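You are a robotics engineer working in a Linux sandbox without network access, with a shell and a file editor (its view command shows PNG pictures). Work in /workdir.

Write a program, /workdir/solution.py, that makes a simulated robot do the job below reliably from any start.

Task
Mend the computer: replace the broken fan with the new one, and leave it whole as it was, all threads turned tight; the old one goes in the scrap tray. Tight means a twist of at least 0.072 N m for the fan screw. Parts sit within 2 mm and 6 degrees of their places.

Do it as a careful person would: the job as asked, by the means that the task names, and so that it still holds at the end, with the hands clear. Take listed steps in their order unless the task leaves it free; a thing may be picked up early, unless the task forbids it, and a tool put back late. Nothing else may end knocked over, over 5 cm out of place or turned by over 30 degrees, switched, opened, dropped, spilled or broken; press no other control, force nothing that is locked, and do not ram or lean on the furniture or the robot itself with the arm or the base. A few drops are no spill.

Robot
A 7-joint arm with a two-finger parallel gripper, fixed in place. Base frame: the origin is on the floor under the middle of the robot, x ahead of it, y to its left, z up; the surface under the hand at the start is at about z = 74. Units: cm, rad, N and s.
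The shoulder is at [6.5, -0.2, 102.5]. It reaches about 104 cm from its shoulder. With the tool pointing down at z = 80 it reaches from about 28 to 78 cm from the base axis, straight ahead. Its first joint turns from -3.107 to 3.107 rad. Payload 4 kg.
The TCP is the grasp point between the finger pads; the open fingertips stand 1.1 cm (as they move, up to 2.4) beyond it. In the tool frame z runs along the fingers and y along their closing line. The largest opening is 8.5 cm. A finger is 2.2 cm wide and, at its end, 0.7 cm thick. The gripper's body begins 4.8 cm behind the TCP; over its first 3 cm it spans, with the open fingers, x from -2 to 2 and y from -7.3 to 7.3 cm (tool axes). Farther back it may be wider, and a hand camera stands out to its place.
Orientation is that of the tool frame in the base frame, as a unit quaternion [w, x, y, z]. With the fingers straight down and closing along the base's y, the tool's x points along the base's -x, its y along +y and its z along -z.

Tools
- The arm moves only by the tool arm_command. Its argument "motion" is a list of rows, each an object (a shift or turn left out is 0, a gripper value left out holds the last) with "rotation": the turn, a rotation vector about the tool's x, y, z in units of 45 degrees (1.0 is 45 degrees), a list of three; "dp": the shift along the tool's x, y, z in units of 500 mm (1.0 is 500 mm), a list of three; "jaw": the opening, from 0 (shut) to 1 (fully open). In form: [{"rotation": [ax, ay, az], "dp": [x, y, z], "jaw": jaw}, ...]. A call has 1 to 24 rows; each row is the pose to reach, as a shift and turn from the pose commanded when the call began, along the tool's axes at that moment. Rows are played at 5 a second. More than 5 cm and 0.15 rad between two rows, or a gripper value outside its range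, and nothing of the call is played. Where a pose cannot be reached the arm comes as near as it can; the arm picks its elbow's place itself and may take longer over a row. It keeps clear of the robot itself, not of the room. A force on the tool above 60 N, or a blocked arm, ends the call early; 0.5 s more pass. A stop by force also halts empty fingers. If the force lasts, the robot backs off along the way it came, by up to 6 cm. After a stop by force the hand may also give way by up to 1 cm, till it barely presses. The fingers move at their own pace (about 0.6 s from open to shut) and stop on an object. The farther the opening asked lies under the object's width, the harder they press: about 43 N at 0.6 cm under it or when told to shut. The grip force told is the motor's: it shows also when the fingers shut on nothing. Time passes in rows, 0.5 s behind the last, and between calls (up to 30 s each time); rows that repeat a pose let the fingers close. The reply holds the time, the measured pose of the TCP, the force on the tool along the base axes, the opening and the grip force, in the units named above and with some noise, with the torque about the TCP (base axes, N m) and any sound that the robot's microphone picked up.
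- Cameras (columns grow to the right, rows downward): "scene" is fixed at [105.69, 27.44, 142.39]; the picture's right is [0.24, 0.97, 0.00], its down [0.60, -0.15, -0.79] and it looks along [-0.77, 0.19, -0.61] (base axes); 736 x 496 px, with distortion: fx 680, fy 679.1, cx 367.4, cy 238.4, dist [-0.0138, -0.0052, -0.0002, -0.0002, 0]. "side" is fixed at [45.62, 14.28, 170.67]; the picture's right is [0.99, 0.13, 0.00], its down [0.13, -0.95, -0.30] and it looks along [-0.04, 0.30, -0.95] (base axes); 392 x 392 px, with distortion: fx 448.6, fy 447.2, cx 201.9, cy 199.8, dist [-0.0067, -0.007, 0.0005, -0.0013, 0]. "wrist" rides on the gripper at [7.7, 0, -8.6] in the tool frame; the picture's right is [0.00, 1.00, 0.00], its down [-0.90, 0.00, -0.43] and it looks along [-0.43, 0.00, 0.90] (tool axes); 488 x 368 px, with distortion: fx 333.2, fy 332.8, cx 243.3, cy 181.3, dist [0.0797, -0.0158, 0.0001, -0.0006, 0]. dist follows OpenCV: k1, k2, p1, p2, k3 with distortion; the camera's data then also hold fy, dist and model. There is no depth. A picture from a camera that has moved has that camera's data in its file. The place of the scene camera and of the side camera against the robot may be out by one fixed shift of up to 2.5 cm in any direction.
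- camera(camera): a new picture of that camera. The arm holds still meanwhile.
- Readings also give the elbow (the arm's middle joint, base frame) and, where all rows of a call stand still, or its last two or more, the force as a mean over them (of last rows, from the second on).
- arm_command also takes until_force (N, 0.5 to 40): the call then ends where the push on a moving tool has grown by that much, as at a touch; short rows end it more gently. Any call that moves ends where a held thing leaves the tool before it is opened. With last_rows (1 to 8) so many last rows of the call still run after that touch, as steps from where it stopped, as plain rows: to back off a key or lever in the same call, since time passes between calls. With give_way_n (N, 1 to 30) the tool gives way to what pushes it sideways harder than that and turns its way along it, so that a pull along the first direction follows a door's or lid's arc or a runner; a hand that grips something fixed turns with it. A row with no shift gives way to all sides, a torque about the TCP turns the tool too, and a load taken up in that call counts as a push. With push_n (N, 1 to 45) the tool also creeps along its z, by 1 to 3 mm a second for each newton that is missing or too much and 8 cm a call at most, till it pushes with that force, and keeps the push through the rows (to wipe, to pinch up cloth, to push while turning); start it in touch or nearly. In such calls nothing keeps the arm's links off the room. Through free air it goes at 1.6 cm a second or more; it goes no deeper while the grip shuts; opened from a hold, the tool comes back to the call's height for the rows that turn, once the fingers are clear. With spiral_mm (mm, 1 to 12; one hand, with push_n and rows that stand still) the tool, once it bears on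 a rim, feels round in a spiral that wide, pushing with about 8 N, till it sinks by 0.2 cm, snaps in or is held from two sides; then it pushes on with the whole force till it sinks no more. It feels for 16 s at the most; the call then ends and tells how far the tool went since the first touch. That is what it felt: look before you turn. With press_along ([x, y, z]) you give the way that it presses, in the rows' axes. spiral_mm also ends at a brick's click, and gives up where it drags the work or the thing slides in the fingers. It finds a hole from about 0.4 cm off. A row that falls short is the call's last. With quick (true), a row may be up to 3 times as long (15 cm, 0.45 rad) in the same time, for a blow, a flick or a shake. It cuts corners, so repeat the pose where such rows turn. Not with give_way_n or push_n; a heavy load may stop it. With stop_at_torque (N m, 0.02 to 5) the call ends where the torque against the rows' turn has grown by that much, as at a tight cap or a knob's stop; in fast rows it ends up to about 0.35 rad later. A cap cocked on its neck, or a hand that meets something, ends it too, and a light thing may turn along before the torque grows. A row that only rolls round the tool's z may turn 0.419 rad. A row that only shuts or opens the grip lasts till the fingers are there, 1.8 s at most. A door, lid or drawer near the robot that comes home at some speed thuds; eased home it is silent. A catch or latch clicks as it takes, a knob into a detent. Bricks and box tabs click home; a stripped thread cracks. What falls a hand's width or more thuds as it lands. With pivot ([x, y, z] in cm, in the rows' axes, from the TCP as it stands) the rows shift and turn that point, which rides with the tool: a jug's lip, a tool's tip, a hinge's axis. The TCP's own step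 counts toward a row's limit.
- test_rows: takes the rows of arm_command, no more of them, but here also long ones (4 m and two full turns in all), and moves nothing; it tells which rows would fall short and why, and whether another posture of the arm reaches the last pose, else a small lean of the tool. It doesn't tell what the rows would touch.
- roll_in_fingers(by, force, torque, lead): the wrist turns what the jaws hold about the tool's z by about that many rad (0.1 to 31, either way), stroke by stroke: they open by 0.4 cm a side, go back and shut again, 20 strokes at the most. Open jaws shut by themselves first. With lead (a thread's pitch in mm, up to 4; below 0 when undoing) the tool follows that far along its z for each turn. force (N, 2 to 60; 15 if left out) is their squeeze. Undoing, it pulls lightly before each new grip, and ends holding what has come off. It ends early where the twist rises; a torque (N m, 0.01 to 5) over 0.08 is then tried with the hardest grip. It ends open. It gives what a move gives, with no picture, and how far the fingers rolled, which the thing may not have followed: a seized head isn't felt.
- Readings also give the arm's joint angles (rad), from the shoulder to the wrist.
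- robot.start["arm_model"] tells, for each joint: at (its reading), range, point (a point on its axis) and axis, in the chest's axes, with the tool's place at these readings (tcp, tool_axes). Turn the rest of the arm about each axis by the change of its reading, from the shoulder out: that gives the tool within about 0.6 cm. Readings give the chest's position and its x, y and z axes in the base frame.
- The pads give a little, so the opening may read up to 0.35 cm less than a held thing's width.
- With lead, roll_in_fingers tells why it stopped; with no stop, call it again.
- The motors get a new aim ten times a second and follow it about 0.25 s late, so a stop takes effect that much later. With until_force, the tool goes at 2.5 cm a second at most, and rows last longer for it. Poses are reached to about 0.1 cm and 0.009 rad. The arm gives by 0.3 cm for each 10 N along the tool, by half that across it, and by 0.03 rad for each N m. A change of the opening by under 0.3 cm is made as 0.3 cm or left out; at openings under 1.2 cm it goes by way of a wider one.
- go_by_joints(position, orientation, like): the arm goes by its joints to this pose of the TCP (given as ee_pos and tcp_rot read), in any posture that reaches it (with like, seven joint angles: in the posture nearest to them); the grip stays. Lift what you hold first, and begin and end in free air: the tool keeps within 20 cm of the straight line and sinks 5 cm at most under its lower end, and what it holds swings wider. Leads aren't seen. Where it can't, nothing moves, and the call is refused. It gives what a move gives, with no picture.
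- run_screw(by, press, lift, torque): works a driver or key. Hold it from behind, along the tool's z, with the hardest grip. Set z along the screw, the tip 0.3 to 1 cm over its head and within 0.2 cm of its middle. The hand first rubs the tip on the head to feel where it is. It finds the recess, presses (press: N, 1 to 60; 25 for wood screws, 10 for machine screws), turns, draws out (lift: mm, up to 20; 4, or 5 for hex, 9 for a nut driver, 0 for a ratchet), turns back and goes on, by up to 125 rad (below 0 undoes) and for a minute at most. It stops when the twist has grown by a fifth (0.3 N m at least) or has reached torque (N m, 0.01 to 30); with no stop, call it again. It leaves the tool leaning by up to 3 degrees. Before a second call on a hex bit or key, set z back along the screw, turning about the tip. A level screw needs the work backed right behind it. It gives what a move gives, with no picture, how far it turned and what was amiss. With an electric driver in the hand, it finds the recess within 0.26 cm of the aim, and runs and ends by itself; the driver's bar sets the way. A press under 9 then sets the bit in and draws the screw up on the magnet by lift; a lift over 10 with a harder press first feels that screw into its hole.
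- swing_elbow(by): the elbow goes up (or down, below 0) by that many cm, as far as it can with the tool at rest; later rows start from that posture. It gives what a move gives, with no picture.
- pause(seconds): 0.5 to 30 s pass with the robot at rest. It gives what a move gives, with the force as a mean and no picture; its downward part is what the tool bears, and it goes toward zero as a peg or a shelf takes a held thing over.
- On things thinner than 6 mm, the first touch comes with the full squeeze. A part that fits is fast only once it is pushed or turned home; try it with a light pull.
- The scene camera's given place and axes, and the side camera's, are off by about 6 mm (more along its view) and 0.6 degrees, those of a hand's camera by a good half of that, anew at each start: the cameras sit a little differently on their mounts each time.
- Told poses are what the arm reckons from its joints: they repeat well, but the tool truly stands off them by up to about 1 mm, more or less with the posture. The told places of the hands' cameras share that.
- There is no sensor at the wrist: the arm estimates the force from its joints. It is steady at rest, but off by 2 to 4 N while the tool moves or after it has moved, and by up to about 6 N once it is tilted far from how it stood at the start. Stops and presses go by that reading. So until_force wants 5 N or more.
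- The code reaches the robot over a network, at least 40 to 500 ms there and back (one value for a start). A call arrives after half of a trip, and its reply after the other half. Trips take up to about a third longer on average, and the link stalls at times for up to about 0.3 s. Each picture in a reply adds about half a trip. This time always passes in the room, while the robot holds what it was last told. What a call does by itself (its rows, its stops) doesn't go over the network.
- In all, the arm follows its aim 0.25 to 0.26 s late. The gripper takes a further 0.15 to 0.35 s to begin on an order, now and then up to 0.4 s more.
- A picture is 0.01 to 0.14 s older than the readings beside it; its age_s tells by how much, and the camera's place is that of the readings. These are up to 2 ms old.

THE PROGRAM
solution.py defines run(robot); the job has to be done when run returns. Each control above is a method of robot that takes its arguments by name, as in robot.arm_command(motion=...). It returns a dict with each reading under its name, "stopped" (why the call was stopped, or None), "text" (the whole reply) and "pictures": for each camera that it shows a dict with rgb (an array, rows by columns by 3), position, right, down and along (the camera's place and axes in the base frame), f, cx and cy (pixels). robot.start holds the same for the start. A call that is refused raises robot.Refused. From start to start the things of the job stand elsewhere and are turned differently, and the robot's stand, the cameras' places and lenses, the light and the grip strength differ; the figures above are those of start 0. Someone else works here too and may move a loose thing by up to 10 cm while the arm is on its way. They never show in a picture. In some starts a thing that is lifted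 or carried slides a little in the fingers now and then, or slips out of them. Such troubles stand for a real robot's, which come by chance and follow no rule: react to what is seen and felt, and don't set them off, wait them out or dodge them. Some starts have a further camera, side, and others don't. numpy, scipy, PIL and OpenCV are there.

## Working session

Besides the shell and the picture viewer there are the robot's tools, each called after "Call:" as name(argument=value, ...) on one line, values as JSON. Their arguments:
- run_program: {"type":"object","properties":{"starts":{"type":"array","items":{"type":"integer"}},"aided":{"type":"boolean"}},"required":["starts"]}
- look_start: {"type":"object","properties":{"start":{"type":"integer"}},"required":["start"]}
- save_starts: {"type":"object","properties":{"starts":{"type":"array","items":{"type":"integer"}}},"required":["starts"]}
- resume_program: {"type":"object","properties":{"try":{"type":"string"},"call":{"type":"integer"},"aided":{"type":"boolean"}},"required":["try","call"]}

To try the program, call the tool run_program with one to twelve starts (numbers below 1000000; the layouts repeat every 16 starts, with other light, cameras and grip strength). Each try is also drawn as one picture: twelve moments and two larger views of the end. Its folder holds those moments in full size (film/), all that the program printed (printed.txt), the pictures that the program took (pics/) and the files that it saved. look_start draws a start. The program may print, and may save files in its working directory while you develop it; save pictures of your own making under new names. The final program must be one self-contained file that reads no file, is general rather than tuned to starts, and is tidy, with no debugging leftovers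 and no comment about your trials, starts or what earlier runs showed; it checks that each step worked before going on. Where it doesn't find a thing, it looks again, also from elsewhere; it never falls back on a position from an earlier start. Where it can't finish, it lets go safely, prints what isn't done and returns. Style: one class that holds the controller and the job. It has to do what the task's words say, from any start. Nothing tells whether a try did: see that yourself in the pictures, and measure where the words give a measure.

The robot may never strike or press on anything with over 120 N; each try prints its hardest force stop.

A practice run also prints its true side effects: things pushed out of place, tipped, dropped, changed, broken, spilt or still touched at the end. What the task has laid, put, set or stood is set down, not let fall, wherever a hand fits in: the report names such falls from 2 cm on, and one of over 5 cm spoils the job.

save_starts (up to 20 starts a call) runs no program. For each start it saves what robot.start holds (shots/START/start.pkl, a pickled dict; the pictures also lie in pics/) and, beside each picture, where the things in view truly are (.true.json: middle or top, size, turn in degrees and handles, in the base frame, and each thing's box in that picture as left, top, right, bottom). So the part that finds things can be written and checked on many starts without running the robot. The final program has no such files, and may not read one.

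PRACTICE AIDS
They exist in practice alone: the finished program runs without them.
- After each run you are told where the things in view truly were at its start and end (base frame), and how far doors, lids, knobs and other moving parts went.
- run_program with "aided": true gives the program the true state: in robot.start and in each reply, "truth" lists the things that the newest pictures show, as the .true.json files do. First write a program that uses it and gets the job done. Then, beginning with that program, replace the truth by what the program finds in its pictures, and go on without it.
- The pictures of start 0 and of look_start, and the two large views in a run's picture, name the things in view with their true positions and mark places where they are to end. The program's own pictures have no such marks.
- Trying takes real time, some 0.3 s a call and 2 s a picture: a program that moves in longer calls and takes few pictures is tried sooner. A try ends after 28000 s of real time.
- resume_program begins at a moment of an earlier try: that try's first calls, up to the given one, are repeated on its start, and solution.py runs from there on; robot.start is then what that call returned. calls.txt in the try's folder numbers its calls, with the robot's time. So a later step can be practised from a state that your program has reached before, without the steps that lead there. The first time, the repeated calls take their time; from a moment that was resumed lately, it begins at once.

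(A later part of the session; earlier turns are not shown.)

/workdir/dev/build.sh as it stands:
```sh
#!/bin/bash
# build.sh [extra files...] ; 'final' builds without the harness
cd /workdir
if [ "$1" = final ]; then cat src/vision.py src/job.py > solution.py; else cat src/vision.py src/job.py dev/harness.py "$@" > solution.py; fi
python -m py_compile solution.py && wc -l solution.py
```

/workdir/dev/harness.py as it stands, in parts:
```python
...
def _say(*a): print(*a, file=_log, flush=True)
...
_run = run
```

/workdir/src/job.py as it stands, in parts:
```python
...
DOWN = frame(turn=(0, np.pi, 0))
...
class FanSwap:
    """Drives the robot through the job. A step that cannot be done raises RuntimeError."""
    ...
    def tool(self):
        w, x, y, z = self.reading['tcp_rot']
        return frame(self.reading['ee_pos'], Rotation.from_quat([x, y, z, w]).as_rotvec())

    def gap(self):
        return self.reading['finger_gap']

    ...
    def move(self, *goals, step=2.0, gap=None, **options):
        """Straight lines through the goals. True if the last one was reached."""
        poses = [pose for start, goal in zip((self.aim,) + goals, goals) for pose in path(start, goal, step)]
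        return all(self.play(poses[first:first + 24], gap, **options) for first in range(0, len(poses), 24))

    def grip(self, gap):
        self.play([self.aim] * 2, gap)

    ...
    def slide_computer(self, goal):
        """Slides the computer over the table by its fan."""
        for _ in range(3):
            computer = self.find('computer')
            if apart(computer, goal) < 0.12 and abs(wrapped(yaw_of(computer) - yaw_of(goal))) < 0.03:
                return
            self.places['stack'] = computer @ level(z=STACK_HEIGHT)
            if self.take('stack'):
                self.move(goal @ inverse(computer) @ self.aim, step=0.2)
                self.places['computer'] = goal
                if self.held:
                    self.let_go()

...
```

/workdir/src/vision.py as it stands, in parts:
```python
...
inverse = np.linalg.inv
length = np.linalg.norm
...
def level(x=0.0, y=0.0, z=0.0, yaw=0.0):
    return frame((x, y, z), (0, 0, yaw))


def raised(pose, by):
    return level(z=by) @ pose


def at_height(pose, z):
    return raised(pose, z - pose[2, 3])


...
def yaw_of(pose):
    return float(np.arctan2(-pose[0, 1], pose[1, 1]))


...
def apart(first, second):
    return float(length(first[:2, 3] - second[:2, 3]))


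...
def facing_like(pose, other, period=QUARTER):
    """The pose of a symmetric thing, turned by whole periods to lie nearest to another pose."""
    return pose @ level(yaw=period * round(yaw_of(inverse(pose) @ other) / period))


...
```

View /workdir/dev/out.png

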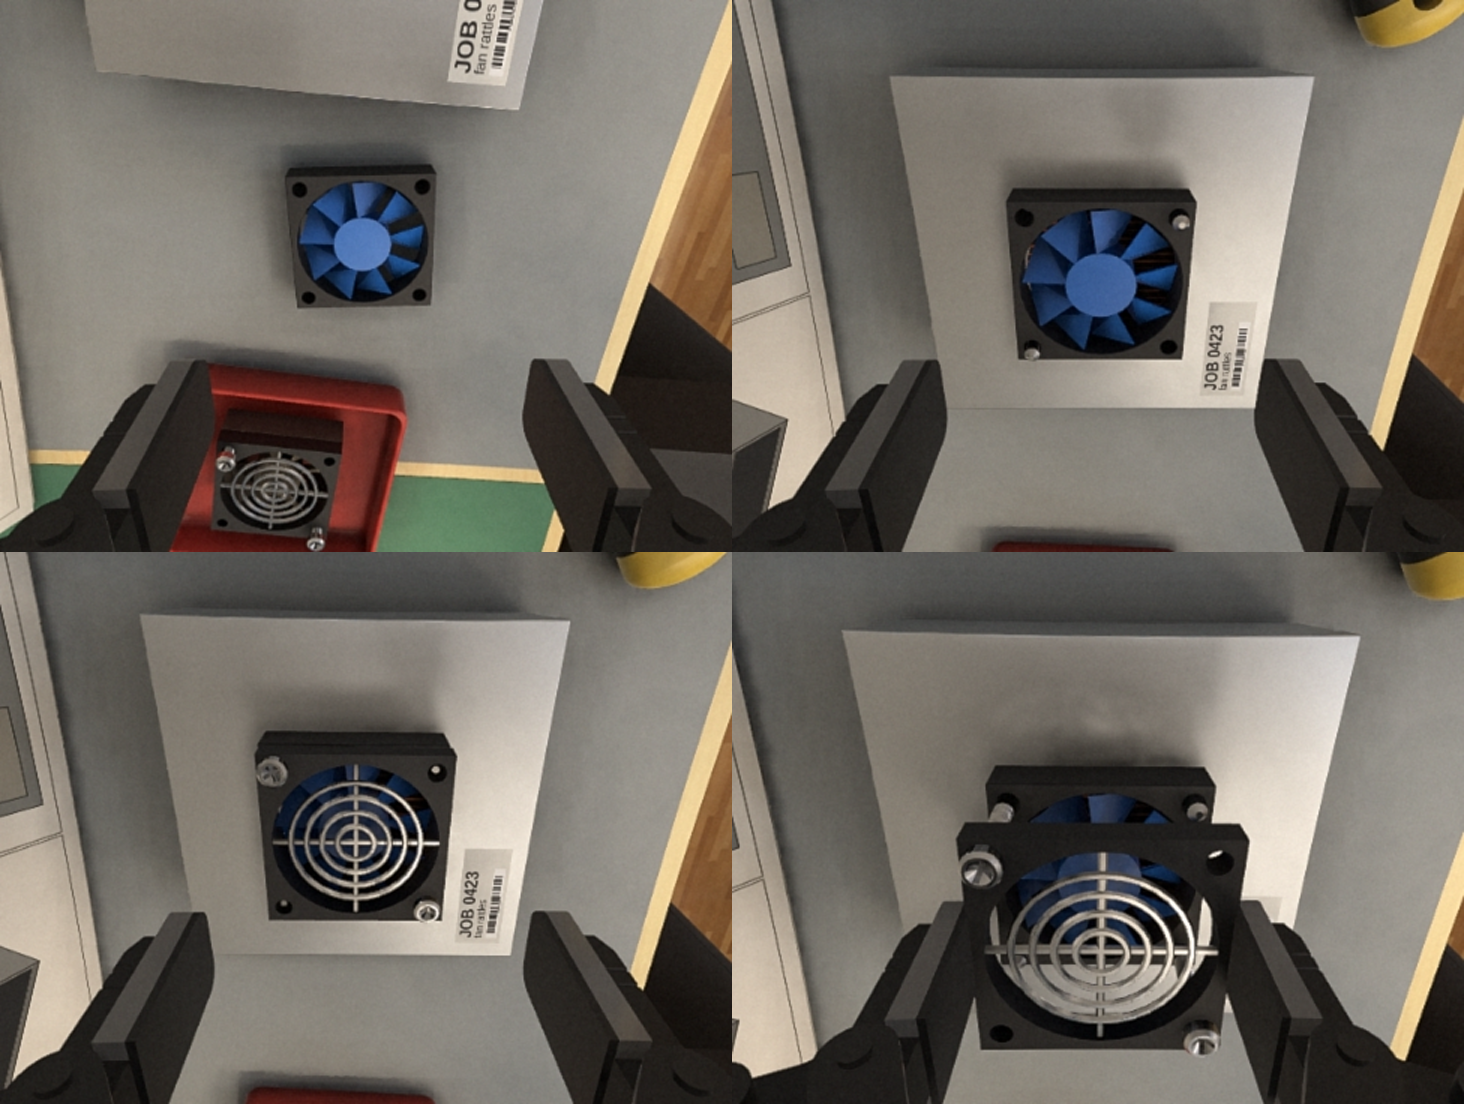

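```bash
cd /workdir && sed -n '150,225p' runs/020_start2/calls.txt | cut -c1-110; grep -n "" runs/020_start0/calls.txt | sed -n '140,160p' | cut -c1-110; cat dev/base.py | head -80
```

```text
150 461.1 s arm_command
151 463.9 s arm_command
152 466.1 s arm_command
153 466.4 s camera
154 470.6 s arm_command
155 470.8 s camera
156 473.1 s arm_command
157 478.5 s arm_command
158 478.8 s camera
159 480.6 s arm_command
160 482.0 s arm_command
161 483.1 s arm_command
162 484.1 s go_by_joints
163 484.4 s camera
164 488.7 s go_by_joints
165 488.9 s camera
166 491.3 s arm_command
167 491.6 s camera
168 494.4 s arm_command
169 496.4 s arm_command
170 499.1 s arm_command
171 502.5 s arm_command
172 502.8 s camera
173 506.2 s arm_command
174 506.4 s camera
175 509.5 s arm_command
176 514.6 s arm_command
177 514.9 s camera
178 516.8 s arm_command
179 518.3 s arm_command
180 519.4 s arm_command
181 520.6 s go_by_joints
182 520.8 s camera
183 522.6 s camera
184 531.9 s go_by_joints
185 534.0 s arm_command
186 539.5 s arm_command
187 541.3 s arm_command
188 542.4 s arm_command
189 543.9 s arm_command
190 547.7 s arm_command
191 548.6 s arm_command
192 552.6 s arm_command
193 556.8 s arm_command
194 560.3 s arm_command
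195 565.0 s arm_command
196 568.5 s arm_command
197 573.0 s arm_command
198 576.6 s arm_command
199 580.8 s arm_command
200 584.4 s arm_command
201 589.7 s arm_command
202 593.3 s arm_command
203 597.0 s arm_command
204 600.6 s arm_command
205 604.7 s arm_command
206 608.3 s arm_command
207 612.1 s arm_command
208 614.0 s arm_command
209 620.1 s go_by_joints
210 622.5 s arm_command
211 622.7 s camera
212 631.9 s go_by_joints
213 633.8 s arm_command
214 639.3 s arm_command
215 641.0 s arm_command
216 642.1 s arm_command
217 643.7 s arm_command
218 647.1 s arm_command
219 648.0 s arm_command
220 652.0 s arm_command
221 656.4 s arm_command
222 660.0 s arm_command
223 663.5 s arm_command
224 667.3 s arm_command
225 671.0 s arm_command
140:140 416.2 s arm_command
141:141 418.0 s arm_command
142:142 420.6 s arm_command
143:143 424.0 s arm_command
144:144 424.1 s camera
145:145 426.1 s arm_command
146:146 426.2 s camera
147:147 428.1 s arm_command
148:148 428.1 s camera
149:149 429.7 s arm_command
150:150 434.9 s arm_command
151:151 435.0 s camera
152:152 436.6 s arm_command
153:153 438.0 s arm_command
154:154 438.9 s arm_command
155:155 440.9 s go_by_joints
156:156 441.0 s camera
157:157 444.5 s go_by_joints
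158:158 444.6 s camera
159:159 446.6 s arm_command
160:160 446.6 s camera
import numpy as np, cv2, pickle, time
from scipy.spatial.transform import Rotation as Rot

def qR(q):
    return Rot.from_quat([q[1], q[2], q[3], q[0]]).as_matrix()
def Rq(R):
    x, y, z, w = Rot.from_matrix(R).as_quat()
    return [float(w), float(x), float(y), float(z)]
DOWN = np.array([[-1., 0, 0], [0, 1, 0], [0, 0, -1]])
def Rz(a): return Rot.from_euler('z', a).as_matrix()
def Rv(v): return Rot.from_rotvec(v).as_matrix()
def down(yaw): return Rz(yaw) @ DOWN

class Dev:
    def __init__(s, robot):
        s.r = robot
        s.last = robot.start
        s.n = 0
        if 'ee_pos' not in s.last: s.last = robot.pause(seconds=0.5)
        s.sync()
    def sync(s):
        s.p = np.array(s.last['ee_pos'], float); s.R = qR(s.last['tcp_rot'])
    def note(s, tag, rep):
        s.last = rep
        skip = ('chest', 'elbow', 'joints allow', 'stops so far')
        if tag: print('==', tag, '|', ' ; '.join(l for l in rep['text'].split('\n') if not l.startswith(skip)))
        return rep
    def rows(s, p, R, jaw, step, astep):
        d = s.R.T @ (np.asarray(p, float) - s.p)
        rv = Rot.from_matrix(s.R.T @ R).as_rotvec()
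        n = max(1, int(np.ceil(max(np.linalg.norm(d) / step, np.linalg.norm(rv) / astep))))
        return d, rv, n
    def move(s, p=None, R=None, jaw=None, step=3.0, astep=0.12, hold=0, tag='move', **kw):
        p = s.p.copy() if p is None else np.asarray(p, float)
        R = s.R.copy() if R is None else R
        while True:
            d, rv, n = s.rows(p, R, jaw, step, astep)
            k = min(n, 24 - hold)
            m = []
            for i in range(1, k + 1):
                row = {'dp': list(map(float, d * i / n / 50)), 'rotation': list(map(float, rv * i / n / (np.pi / 4)))}
                if jaw is not None: row['jaw'] = float(jaw)
                m.append(row)
            if k == n: m += [m[-1]] * hold
            rep = s.r.arm_command(motion=m, **kw)
            s.note(tag, rep)
            if rep['stopped'] or 'out of reach' in rep['text']:
                s.sync(); return rep
            s.p = s.p + s.R @ d * k / n
            s.R = s.R @ Rv(rv * k / n)
            if k == n: return rep
    def shot(s, name, cam='wrist'):
        rep = s.r.camera(camera=cam)
        pickle.dump(rep, open(f'{name}.pkl', 'wb'))
        cv2.imwrite(f'{name}.png', rep['pictures'][cam]['rgb'][:, :, ::-1])
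        return rep
    def look(s, name, target, dist, yaw=0., lean=None):
        """camera axis through the target at that distance; lean: tool's tilt about its y"""
        R = down(yaw) if lean is None else down(yaw) @ Rv([0, lean, 0])
        along = R @ np.array([-0.43, 0, 0.903])
        p = np.asarray(target) - along * dist - R @ np.array([7.7, 0, -8.6])
        s.move(p, R, tag=name)
        return s.shot(name)
    def fk(s, q):
        m = ARM
        R = np.eye(3); t = np.zeros(3)
        for qi, a0, pt, ax in zip(q, m['at'], m['point'], m['axis']):
            ax = np.array(ax) / np.linalg.norm(ax); Ri = Rv(ax * (qi - a0)); pt = np.array(pt)
            t = t + R @ (pt - Ri @ pt); R = R @ Ri
        return R @ np.array(m['tcp']) + t + [0, 0, 102.5], R @ np.array(m['tool_axes']).T
    def ik(s, p, R):
        from scipy.optimize import least_squares
        az = np.arctan2(p[1], p[0] - 6)
        yaw = np.arctan2(-R[0, 1], R[1, 1])
        q7 = (yaw - az) % (2 * np.pi) - np.pi
        def res(x):
            pp, RR = s.fk(np.insert(x, 2, 0))
            return np.r_[pp - p, 30 * Rot.from_matrix(R.T @ RR).as_rotvec()]
        r = least_squares(res, [az, 0.8, 1.2, 0, 1.1, q7])
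        return np.insert(r.x, 2, 0), np.linalg.norm(r.fun)
```

```bash
cd /workdir && grep -n -E ' (428\.9|403\.1|413\.7) s' runs/020_start2/calls.txt; cat > dev/drop1.py <<'E'


def truth(rep):
    return {(t['name'] + ('2' if t['name'] == 'fan screw' and any(u['name'] == 'fan screw' for u in rep['truth'][:i]) else '')): t for i, t in enumerate(rep['truth']) if 'centre' in t}
def show(T): return ' '.join('%s%s y%d t%d;' % (n[-6:], t['centre'], t['yaw'], t['tilt']) for n, t in T.items() if n in WHO)
def run(robot):
    import os
    rng = np.random.default_rng(int.from_bytes(os.urandom(4), 'little'))
    s = FanSwap(robot); s.table = 74.0
    for n in range(8):
        start = at_height(s.aim, CARRY)
        s.move(start, step=0.8)
        a, b = np.array([40.2, 38.0]), np.array([14.4, 39.9])
        f = rng.uniform(*RANGE)
        sign = rng.choice([-1, 1])
        at = a + f * (b - a) + [0, rng.uniform(-3, 3)]
        d = (b - a) / length(b - a) * DIRECTION
        s.move(level(*(at - 8 * d), CARRY, yaw_of(s.aim)) @ DOWN)
        rows = [{'dp': (s.aim[:3, :3].T @ np.r_[d * STEP * k, 0] / 50).tolist(), 'jaw': 0.0 if k * STEP < 8 - 2 * STEP else 1.0} for k in range(1, int(8 / STEP) + 3)]
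        rep = robot.arm_command(motion=rows); s.reading = rep; s.aim = s.tool()
        s.move(at_height(s.aim, 92))
        rep = robot.camera(camera='wrist'); cv2.imwrite('drop%d.png' % n, rep['pictures']['wrist']['rgb'][:, :, ::-1])
        T = truth(robot.camera(camera='scene')); T.update(truth(rep))
        print(n, np.round(at, 1), show(T))
        g = T['finger guard']
        if g['tilt'] > 3 or any(t['tilt'] > 30 for k, t in T.items() if 'screw' in k): return
        pose = facing_like(level(*g['centre'], np.radians(g['yaw'])), level())
        grasp = pose @ level(z=RISE) @ DOWN
        s.move(at_height(grasp, 88), gap=7.6)
        if not s.move(grasp, step=0.6, until_force=10): return
        s.grip(0)
        if abs(s.gap() - 6) > 0.3: return
E
cat > dev/p1.py <<'E'
WHO = ('finger guard', 'broken fan', 'fan screw', 'fan screw2'); CARRY = 83.9; RISE = 0.2; DIRECTION = 1; STEP = 2.0; RANGE = (0.1, 0.95)
E
cat src/vision.py src/job.py dev/p1.py dev/drop1.py > solution.py
```

```text
117:117 403.1 s arm_command
124:124 413.7 s arm_command
133:133 428.9 s arm_command
```

Call:
resume_program(try="runs/020_start2", call=133, aided=true)

```text
start 2: the program ran to its end; ended at 453 s after 10 calls; force stops 0; side effects: mc case is still touched; mc old is still touched; mc guard is still touched; picture: runs/021_start2/film.png
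truly, at the start (base frame, cm): new fan middle [27.7, 36.4, 74.7], turned -85.0 degrees; finger guard middle [40.0, 37.9, 80.3], turned 0.0 degrees; fan screw middle [37.6, 35.4, 79.5], turned 0.0 degrees; fan screw middle [42.5, 40.3, 79.5], turned 0.0 degrees; broken fan middle [40.0, 37.9, 79.1], turned 0.0 degrees; scrap tray top [14.2, 39.8, 74.4], turned 175.0 degrees; mini computer middle [40.0, 37.9, 77.2], turned 0.0 degrees; leaflet middle [32.0, 60.9, 87.3], turned -5.0 degrees; scrap tray middle [14.2, 39.8, 75.1], turned 175.0 degrees; yellow cross screwdriver middle [56.5, 32.5, 75.5], turned 31.0 degrees
truly, at the end (base frame, cm): new fan middle [27.7, 36.4, 74.7], turned -85.0 degrees; finger guard middle [37.3, 37.3, 80.3], turned -9.0 degrees; fan screw middle [34.6, 35.2, 79.9], turned -75.0 degrees; fan screw middle [40.0, 39.3, 79.9], turned 153.0 degrees; broken fan middle [37.3, 37.3, 79.2], turned -9.0 degrees; scrap tray top [14.2, 39.8, 74.4], turned 175.0 degrees; mini computer middle [40.2, 38.1, 77.2], turned 0.0 degrees; yellow cross screwdriver middle [56.5, 32.5, 75.5], turned 31.0 degrees; leaflet middle [32.0, 60.9, 87.3], turned -5.0 degrees; scrap tray middle [14.2, 39.8, 75.1], turned 175.0 degrees
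0 [34.8 37.9]  guard[37.2, 37.1, 80.3] y-9 t0;  screw[34.4, 35.1, 80.0] y-92 t6; screw2[40.0, 39.2, 80.0] y152 t1; en fan[37.3, 37.1, 79.1] y-9 t0;
```

```bash
cd /workdir && sed -i 's/RANGE = (0.1, 0.95)/RANGE = (0.3, 0.95)/' dev/p1.py && cat src/vision.py src/job.py dev/p1.py dev/drop1.py > solution.py
```

```text
(no output)
```

Call:
resume_program(try="runs/020_start2", call=133, aided=true)

```text
start 2: the program ran to its end; ended at 459 s after 16 calls; force stops 0; side effects: mc old was dropped, not set down; picture: runs/022_start2/film.png
truly, at the start (base frame, cm): new fan middle [27.7, 36.4, 74.7], turned -85.0 degrees; finger guard middle [40.0, 37.9, 80.3], turned 0.0 degrees; fan screw middle [37.6, 35.4, 79.5], turned 0.0 degrees; fan screw middle [42.5, 40.3, 79.5], turned 0.0 degrees; broken fan middle [40.0, 37.9, 79.1], turned 0.0 degrees; scrap tray top [14.2, 39.8, 74.4], turned 175.0 degrees; mini computer middle [40.0, 37.9, 77.2], turned 0.0 degrees; leaflet middle [32.0, 60.9, 87.3], turned -5.0 degrees; scrap tray middle [14.2, 39.8, 75.1], turned 175.0 degrees; yellow cross screwdriver middle [56.5, 32.5, 75.5], turned 31.0 degrees
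truly, at the end (base frame, cm): new fan middle [27.6, 36.3, 74.7], turned -84.0 degrees; finger guard middle [29.2, 41.5, 76.8], turned 1.0 degrees; fan screw middle [26.9, 38.7, 77.0], turned -108.0 degrees; fan screw middle [31.7, 43.4, 75.4], turned -109.0 degrees; broken fan middle [29.4, 40.8, 75.8], turned 1.0 degrees; scrap tray top [14.2, 39.8, 74.4], turned 175.0 degrees; mini computer middle [40.3, 38.2, 77.2], turned -1.0 degrees; scrap tray middle [14.2, 39.8, 75.1], turned 175.0 degrees; leaflet middle [32.0, 60.9, 87.3], turned -5.0 degrees; yellow cross screwdriver middle [56.5, 32.5, 75.5], turned 31.0 degrees
0 [26.  36.1]  guard[28.3, 36.2, 77.4] y0 t0;  screw[25.9, 33.8, 77.0] y-90 t0; screw2[30.7, 38.7, 76.6] y-131 t0; en fan[28.3, 36.2, 76.2] y0 t0;
1 [31.2 39.9]  guard[29.2, 41.5, 76.8] y1 t21;  screw[26.9, 38.7, 77.0] y-108 t22; screw2[31.7, 43.4, 75.4] y-109 t30; en fan[29.4, 40.8, 75.8] y1 t21;
```

Call:
resume_program(try="runs/020_start2", call=133, aided=true)

```text
start 2: the program ran to its end; ended at 438 s after 6 calls; force stops 0; side effects: none; picture: runs/023_start2/film.png
truly, at the start (base frame, cm): new fan middle [27.7, 36.4, 74.7], turned -85.0 degrees; finger guard middle [40.0, 37.9, 80.3], turned 0.0 degrees; fan screw middle [37.6, 35.4, 79.5], turned 0.0 degrees; fan screw middle [42.5, 40.3, 79.5], turned 0.0 degrees; broken fan middle [40.0, 37.9, 79.1], turned 0.0 degrees; scrap tray top [14.2, 39.8, 74.4], turned 175.0 degrees; mini computer middle [40.0, 37.9, 77.2], turned 0.0 degrees; leaflet middle [32.0, 60.9, 87.3], turned -5.0 degrees; scrap tray middle [14.2, 39.8, 75.1], turned 175.0 degrees; yellow cross screwdriver middle [56.5, 32.5, 75.5], turned 31.0 degrees
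truly, at the end (base frame, cm): new fan middle [28.2, 36.2, 74.7], turned -90.0 degrees; finger guard middle [23.0, 40.2, 77.0], turned -7.0 degrees; fan screw middle [20.1, 38.0, 77.4], turned -126.0 degrees; fan screw middle [25.1, 42.4, 75.4], turned 155.0 degrees; broken fan middle [22.3, 40.1, 76.0], turned -5.0 degrees; scrap tray top [14.2, 39.8, 74.4], turned 175.0 degrees; scrap tray middle [14.2, 39.8, 75.1], turned 175.0 degrees; leaflet middle [32.0, 60.9, 87.3], turned -5.0 degrees; mini computer middle [40.3, 38.3, 77.2], turned -1.0 degrees; yellow cross screwdriver middle [56.5, 32.5, 75.5], turned 31.0 degrees
0 [18.8 40.4]  guard[23.0, 40.2, 77.0] y-7 t23;  screw[20.1, 38.0, 77.4] y-126 t33; screw2[25.1, 42.4, 75.4] y155 t28; en fan[22.3, 40.1, 76.0] y-5 t25;
```

Call:
resume_program(try="runs/020_start2", call=133, aided=true)

```text
start 2: the program ran to its end; ended at 436 s after 6 calls; force stops 0; side effects: none; picture: runs/024_start2/film.png
truly, at the start (base frame, cm): new fan middle [27.7, 36.4, 74.7], turned -85.0 degrees; finger guard middle [40.0, 37.9, 80.3], turned 0.0 degrees; fan screw middle [37.6, 35.4, 79.5], turned 0.0 degrees; fan screw middle [42.5, 40.3, 79.5], turned 0.0 degrees; broken fan middle [40.0, 37.9, 79.1], turned 0.0 degrees; scrap tray top [14.2, 39.8, 74.4], turned 175.0 degrees; mini computer middle [40.0, 37.9, 77.2], turned 0.0 degrees; leaflet middle [32.0, 60.9, 87.3], turned -5.0 degrees; scrap tray middle [14.2, 39.8, 75.1], turned 175.0 degrees; yellow cross screwdriver middle [56.5, 32.5, 75.5], turned 31.0 degrees
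truly, at the end (base frame, cm): new fan middle [27.7, 36.4, 74.7], turned -85.0 degrees; finger guard middle [31.5, 41.0, 77.5], turned 54.0 degrees; fan screw middle [31.9, 38.3, 75.5], turned -83.0 degrees; fan screw middle [32.1, 43.8, 79.5], turned 91.0 degrees; broken fan middle [32.7, 41.1, 77.4], turned 39.0 degrees; scrap tray top [14.2, 39.8, 74.4], turned 175.0 degrees; mini computer middle [40.3, 38.3, 77.2], turned -1.0 degrees; scrap tray middle [14.2, 39.8, 75.1], turned 175.0 degrees; leaflet middle [32.0, 60.9, 87.3], turned -5.0 degrees; yellow cross screwdriver middle [56.5, 32.5, 75.5], turned 31.0 degrees
0 [30.6 40.8]  guard[31.5, 41.0, 77.5] y54 t81;  screw[31.9, 38.3, 75.5] y-83 t72; screw2[32.1, 43.8, 79.5] y91 t90; en fan[32.7, 41.1, 77.4] y39 t81;
```

```bash
cd /workdir && cat > dev/e1.py <<'E'


def truth(rep):
    return {(t['name'] + ('2' if t['name'] == 'fan screw' and any(u['name'] == 'fan screw' for u in rep['truth'][:i]) else '')): t for i, t in enumerate(rep['truth']) if 'centre' in t}
WHO = ('finger guard', 'broken fan', 'fan screw', 'fan screw2', 'mini computer')
def show(T): return ' '.join('%s%s y%d t%d;' % (n[-4:], t['centre'], t['yaw'], t['tilt']) for n, t in T.items() if n in WHO)
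def run(robot):
    s = FanSwap(robot); s.table = 74.0
    for n in range(9):
        s.move(raised(s.aim, 0.3))
        r = s.reading
        print(r['ee_pos'], r['contact_force'], r['finger_gap'], r['stopped'], show(truth(robot.camera(camera='wrist'))))
E
cat src/vision.py src/job.py dev/e1.py > solution.py
```

```text
(no output)
```

Call:
resume_program(try="runs/020_start2", call=133, aided=true)

```text
start 2: the program ran to its end; ended at 441 s after 18 calls; force stops 0; side effects: mc old is still touched; mc guard is still touched; picture: runs/025_start2/film.png
truly, at the start (base frame, cm): new fan middle [27.7, 36.4, 74.7], turned -85.0 degrees; finger guard middle [40.0, 37.9, 80.3], turned 0.0 degrees; fan screw middle [37.6, 35.4, 79.5], turned 0.0 degrees; fan screw middle [42.5, 40.3, 79.5], turned 0.0 degrees; broken fan middle [40.0, 37.9, 79.1], turned 0.0 degrees; scrap tray top [14.2, 39.8, 74.4], turned 175.0 degrees; mini computer middle [40.0, 37.9, 77.2], turned 0.0 degrees; leaflet middle [32.0, 60.9, 87.3], turned -5.0 degrees; scrap tray middle [14.2, 39.8, 75.1], turned 175.0 degrees; yellow cross screwdriver middle [56.5, 32.5, 75.5], turned 31.0 degrees
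truly, at the end (base frame, cm): new fan middle [27.7, 36.4, 74.7], turned -85.0 degrees; finger guard middle [40.2, 38.1, 82.9], turned -1.0 degrees; fan screw middle [37.8, 35.7, 82.2], turned -92.0 degrees; fan screw middle [42.7, 40.5, 82.2], turned 154.0 degrees; broken fan middle [40.2, 38.1, 81.8], turned -1.0 degrees; scrap tray top [14.2, 39.8, 74.4], turned 175.0 degrees; mini computer middle [40.2, 38.0, 77.2], turned -1.0 degrees; yellow cross screwdriver middle [56.5, 32.5, 75.5], turned 31.0 degrees; leaflet middle [32.0, 60.9, 87.3], turned -5.0 degrees; scrap tray middle [14.2, 39.8, 75.1], turned 175.0 degrees
[40.26, 37.98, 80.78] [-0.7, -2.1, 0.2] 6.0 None uard[40.1, 38.0, 80.6] y-1 t0; crew[37.7, 35.6, 79.9] y-92 t0; rew2[42.6, 40.4, 79.9] y154 t0;  fan[40.1, 38.0, 79.4] y-1 t0; uter[40.2, 38.0, 77.2] y-1 t0;
[40.26, 37.96, 80.79] [0.4, -1.7, -6.1] 6.0 None uard[40.1, 38.0, 80.6] y-1 t0; crew[37.7, 35.6, 79.9] y-92 t0; rew2[42.6, 40.4, 79.9] y154 t0;  fan[40.1, 38.0, 79.5] y-1 t0; uter[40.2, 38.0, 77.2] y-1 t0;
[40.33, 38.02, 81.6] [-2.4, -4.7, 0.1] 6.0 None uard[40.2, 38.1, 81.4] y-1 t0; crew[37.8, 35.7, 80.7] y-92 t0; rew2[42.7, 40.5, 80.7] y154 t0;  fan[40.2, 38.1, 80.3] y-1 t0; uter[40.2, 38.0, 77.2] y-1 t0;
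[40.34, 38.03, 81.74] [-2.9, -4.0, -1.3] 6.0 None uard[40.2, 38.1, 81.6] y-1 t0; crew[37.8, 35.7, 80.8] y-92 t0; rew2[42.7, 40.5, 80.8] y154 t0;  fan[40.2, 38.1, 80.4] y-1 t0; uter[40.2, 38.0, 77.2] y-1 t0;
[40.34, 38.02, 82.09] [-2.5, -2.8, -0.1] 6.0 None uard[40.2, 38.1, 81.9] y-1 t0; crew[37.8, 35.7, 81.2] y-92 t0; rew2[42.7, 40.5, 81.2] y154 t0;  fan[40.2, 38.1, 80.8] y-1 t0; uter[40.2, 38.0, 77.2] y-1 t0;
[40.34, 38.04, 82.35] [-3.2, -2.9, -2.5] 6.0 None uard[40.2, 38.1, 82.2] y-1 t0; crew[37.8, 35.7, 81.4] y-92 t0; rew2[42.7, 40.5, 81.4] y154 t0;  fan[40.2, 38.1, 81.0] y-1 t0; uter[40.2, 38.0, 77.2] y-1 t0;
[40.33, 38.0, 82.56] [-0.2, -1.0, -0.3] 6.0 None uard[40.2, 38.1, 82.4] y-1 t0; crew[37.8, 35.7, 81.6] y-92 t0; rew2[42.7, 40.5, 81.6] y154 t0;  fan[40.2, 38.1, 81.2] y-1 t0; uter[40.2, 38.0, 77.2] y-1 t0;
[40.36, 38.0, 82.87] [0.1, -0.8, -0.5] 6.0 None uard[40.2, 38.1, 82.7] y-1 t0; crew[37.8, 35.7, 81.9] y-92 t0; rew2[42.7, 40.5, 81.9] y154 t0;  fan[40.2, 38.1, 81.5] y-1 t0; uter[40.2, 38.0, 77.2] y-1 t0;
[40.32, 38.02, 83.15] [0.5, -2.0, 0.6] 6.0 None uard[40.2, 38.1, 83.0] y-1 t0; crew[37.8, 35.7, 82.2] y-92 t0; rew2[42.7, 40.5, 82.2] y154 t0;  fan[40.2, 38.1, 81.8] y-1 t0; uter[40.2, 38.0, 77.2] y-1 t0;
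```

Call:
resume_program(try="runs/020_start2", call=124, aided=true)

```text
start 2: the program ran to its end; ended at 425 s after 18 calls; force stops 0; side effects: mc old is still touched; mc guard is still touched; picture: runs/026_start2/film.png
truly, at the start (base frame, cm): new fan middle [27.7, 36.4, 74.7], turned -85.0 degrees; finger guard middle [40.0, 37.9, 80.3], turned 0.0 degrees; fan screw middle [37.6, 35.4, 79.5], turned 0.0 degrees; fan screw middle [42.5, 40.3, 79.5], turned 0.0 degrees; broken fan middle [40.0, 37.9, 79.1], turned 0.0 degrees; scrap tray top [14.2, 39.8, 74.4], turned 175.0 degrees; mini computer middle [40.0, 37.9, 77.2], turned 0.0 degrees; leaflet middle [32.0, 60.9, 87.3], turned -5.0 degrees; scrap tray middle [14.2, 39.8, 75.1], turned 175.0 degrees; yellow cross screwdriver middle [56.5, 32.5, 75.5], turned 31.0 degrees
truly, at the end (base frame, cm): new fan middle [27.7, 36.4, 74.7], turned -85.0 degrees; finger guard middle [40.1, 38.0, 82.4], turned 0.0 degrees; fan screw middle [37.7, 35.7, 81.7], turned -90.0 degrees; fan screw middle [42.6, 40.4, 81.7], turned 153.0 degrees; broken fan middle [40.1, 38.0, 81.3], turned 0.0 degrees; scrap tray top [14.2, 39.8, 74.4], turned 175.0 degrees; mini computer middle [40.2, 38.0, 77.2], turned -1.0 degrees; yellow cross screwdriver middle [56.5, 32.5, 75.5], turned 31.0 degrees; leaflet middle [32.0, 60.9, 87.3], turned -5.0 degrees; scrap tray middle [14.2, 39.8, 75.1], turned 175.0 degrees
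[40.23, 37.94, 80.73] [-2.6, -0.9, -0.4] 6.0 None uard[40.1, 38.0, 80.6] y-1 t0; crew[37.7, 35.6, 79.9] y-90 t0; rew2[42.7, 40.4, 79.9] y153 t0;  fan[40.2, 38.0, 79.4] y-1 t0; uter[40.2, 38.0, 77.2] y-1 t0;
[40.26, 37.99, 81.09] [-2.4, -1.9, 0.6] 6.0 None uard[40.2, 38.0, 81.0] y-1 t0; crew[37.7, 35.7, 80.2] y-90 t0; rew2[42.7, 40.5, 80.2] y153 t0;  fan[40.2, 38.0, 79.8] y-1 t0; uter[40.2, 38.0, 77.2] y-1 t0;
[40.26, 37.99, 81.39] [-0.9, -1.6, -0.3] 6.0 None uard[40.2, 38.0, 81.3] y-1 t0; crew[37.7, 35.7, 80.5] y-90 t0; rew2[42.7, 40.5, 80.5] y153 t0;  fan[40.2, 38.0, 80.1] y-1 t0; uter[40.2, 38.0, 77.2] y-1 t0;
[40.27, 37.97, 81.66] [0.8, -0.9, 1.5] 6.03 None uard[40.1, 38.0, 80.9] y0 t4; crew[37.7, 35.6, 80.2] y-91 t4; rew2[42.7, 40.4, 80.2] y153 t4;  fan[40.2, 38.0, 79.8] y0 t4; uter[40.2, 38.0, 77.2] y-1 t0;
[40.26, 37.98, 81.97] [-0.5, -0.8, -0.2] 6.0 None uard[40.1, 38.0, 81.2] y0 t4; crew[37.7, 35.7, 80.5] y-90 t4; rew2[42.7, 40.4, 80.5] y153 t4;  fan[40.2, 38.0, 80.1] y0 t4; uter[40.2, 38.0, 77.2] y-1 t0;
[40.28, 37.94, 82.24] [-0.2, -0.3, 1.0] 6.0 None uard[40.1, 38.0, 81.5] y0 t4; crew[37.7, 35.7, 80.7] y-90 t4; rew2[42.7, 40.4, 80.7] y153 t4;  fan[40.2, 38.0, 80.3] y0 t4; uter[40.2, 38.0, 77.2] y-1 t0;
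[40.25, 37.97, 82.52] [-1.1, 0.2, 0.2] 6.0 None uard[40.1, 38.0, 81.8] y0 t4; crew[37.7, 35.6, 81.1] y-90 t4; rew2[42.6, 40.4, 81.1] y153 t4;  fan[40.1, 38.0, 80.7] y0 t4; uter[40.2, 38.0, 77.2] y-1 t0;
[40.26, 37.95, 82.89] [-0.8, -0.9, 0.4] 6.0 None uard[40.1, 38.0, 82.1] y0 t4; crew[37.7, 35.7, 81.4] y-90 t4; rew2[42.6, 40.4, 81.4] y153 t4;  fan[40.1, 38.0, 81.0] y0 t4; uter[40.2, 38.0, 77.2] y-1 t0;
[40.22, 37.97, 83.16] [-1.0, -0.8, 0.1] 6.0 None uard[40.1, 38.0, 82.4] y0 t4; crew[37.7, 35.7, 81.7] y-90 t4; rew2[42.6, 40.4, 81.7] y153 t4;  fan[40.1, 38.0, 81.3] y0 t4; uter[40.2, 38.0, 77.2] y-1 t0;
```

```bash
cd /workdir && cat > dev/e2.py <<'E'


def truth(rep):
    return {(t['name'] + ('2' if t['name'] == 'fan screw' and any(u['name'] == 'fan screw' for u in rep['truth'][:i]) else '')): t for i, t in enumerate(rep['truth']) if 'centre' in t}
WHO = ('finger guard', 'fan screw', 'fan screw2')
def show(T): return ' '.join('%s%s y%d t%d;' % (n[-4:], t['centre'], t['yaw'], t['tilt']) for n, t in T.items() if n in WHO)
def run(robot):
    s = FanSwap(robot); s.table = 74.0
    base = s.aim
    last = None
    for cycle in range(5):
        for goal in (raised(base, 3), level(12, -3, 3) @ base, raised(base, 3), base):
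            s.move(goal)
            r = s.reading
            T = truth(robot.camera(camera='wrist'))
            d = round(r['ee_pos'][2] - T['finger guard']['centre'][2], 1)
            if last is None or abs(d - last) > 0.15 or r['stopped']: print(r['time'], r['ee_pos'], d, r['finger_gap'], r['stopped'], show(T))
            last = d
            if abs(s.gap() - 6) > 0.3: return
        s.grip(7.4); s.grip(0)
E
cat src/vision.py src/job.py dev/e2.py > solution.py
```

```text
(no output)
```

Call:
resume_program(try="runs/020_start2", call=169, aided=true)

```text
start 2: the program ran to its end; ended at 552 s after 50 calls; force stops 0; side effects: mc guard is still touched; picture: runs/027_start2/film.png
truly, at the start (base frame, cm): new fan middle [27.7, 36.4, 74.7], turned -85.0 degrees; finger guard middle [40.0, 37.9, 80.3], turned 0.0 degrees; fan screw middle [37.6, 35.4, 79.5], turned 0.0 degrees; fan screw middle [42.5, 40.3, 79.5], turned 0.0 degrees; broken fan middle [40.0, 37.9, 79.1], turned 0.0 degrees; scrap tray top [14.2, 39.8, 74.4], turned 175.0 degrees; mini computer middle [40.0, 37.9, 77.2], turned 0.0 degrees; leaflet middle [32.0, 60.9, 87.3], turned -5.0 degrees; scrap tray middle [14.2, 39.8, 75.1], turned 175.0 degrees; yellow cross screwdriver middle [56.5, 32.5, 75.5], turned 31.0 degrees
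truly, at the end (base frame, cm): new fan middle [40.3, 38.3, 79.1], turned -91.0 degrees; finger guard middle [14.4, 40.0, 76.3], turned -5.0 degrees; fan screw middle [11.8, 37.8, 75.9], turned -97.0 degrees; fan screw middle [17.2, 42.2, 75.9], turned 152.0 degrees; broken fan middle [14.4, 39.9, 75.1], turned -5.0 degrees; scrap tray top [14.2, 39.8, 74.4], turned 175.0 degrees; scrap tray middle [14.2, 39.8, 75.1], turned 175.0 degrees; mini computer middle [40.3, 38.3, 77.2], turned -1.0 degrees; leaflet middle [32.0, 60.9, 87.3], turned -5.0 degrees; yellow cross screwdriver middle [56.5, 32.5, 75.5], turned 31.0 degrees
495.3 [14.55, 39.97, 80.81] 1.5 6.0 None uard[14.4, 40.0, 79.3] y-6 t0; crew[11.7, 37.9, 78.6] y-96 t0; rew2[17.1, 42.2, 78.6] y152 t0;
```

```bash
cd /workdir && python - <<'E'
s=open('src/job.py').read()
s=s.replace('''                self.move(goal @ inverse(computer) @ self.aim, step=0.2)
                self.places['computer'] = goal
''','''                end = goal @ inverse(computer) @ self.tool()
                for _ in range(4):
                    miss = end @ inverse(self.tool())
                    if apart(end, self.tool()) > 0.05:
                        self.move(level(*miss[:2, 3], 0, yaw_of(miss)) @ self.aim, step=0.15)
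                self.move(self.tool())
                self.places['computer'] = goal
''')
open('src/job.py','w').write(s)
E
cat >> dev/harness.py <<'E'
def run(robot):
    try: _run(robot)
    except Exception as e:
        _say(_tb.format_exc()); print('FAILED', repr(e))
E
dev/build.sh
```

```text
855 solution.py
```

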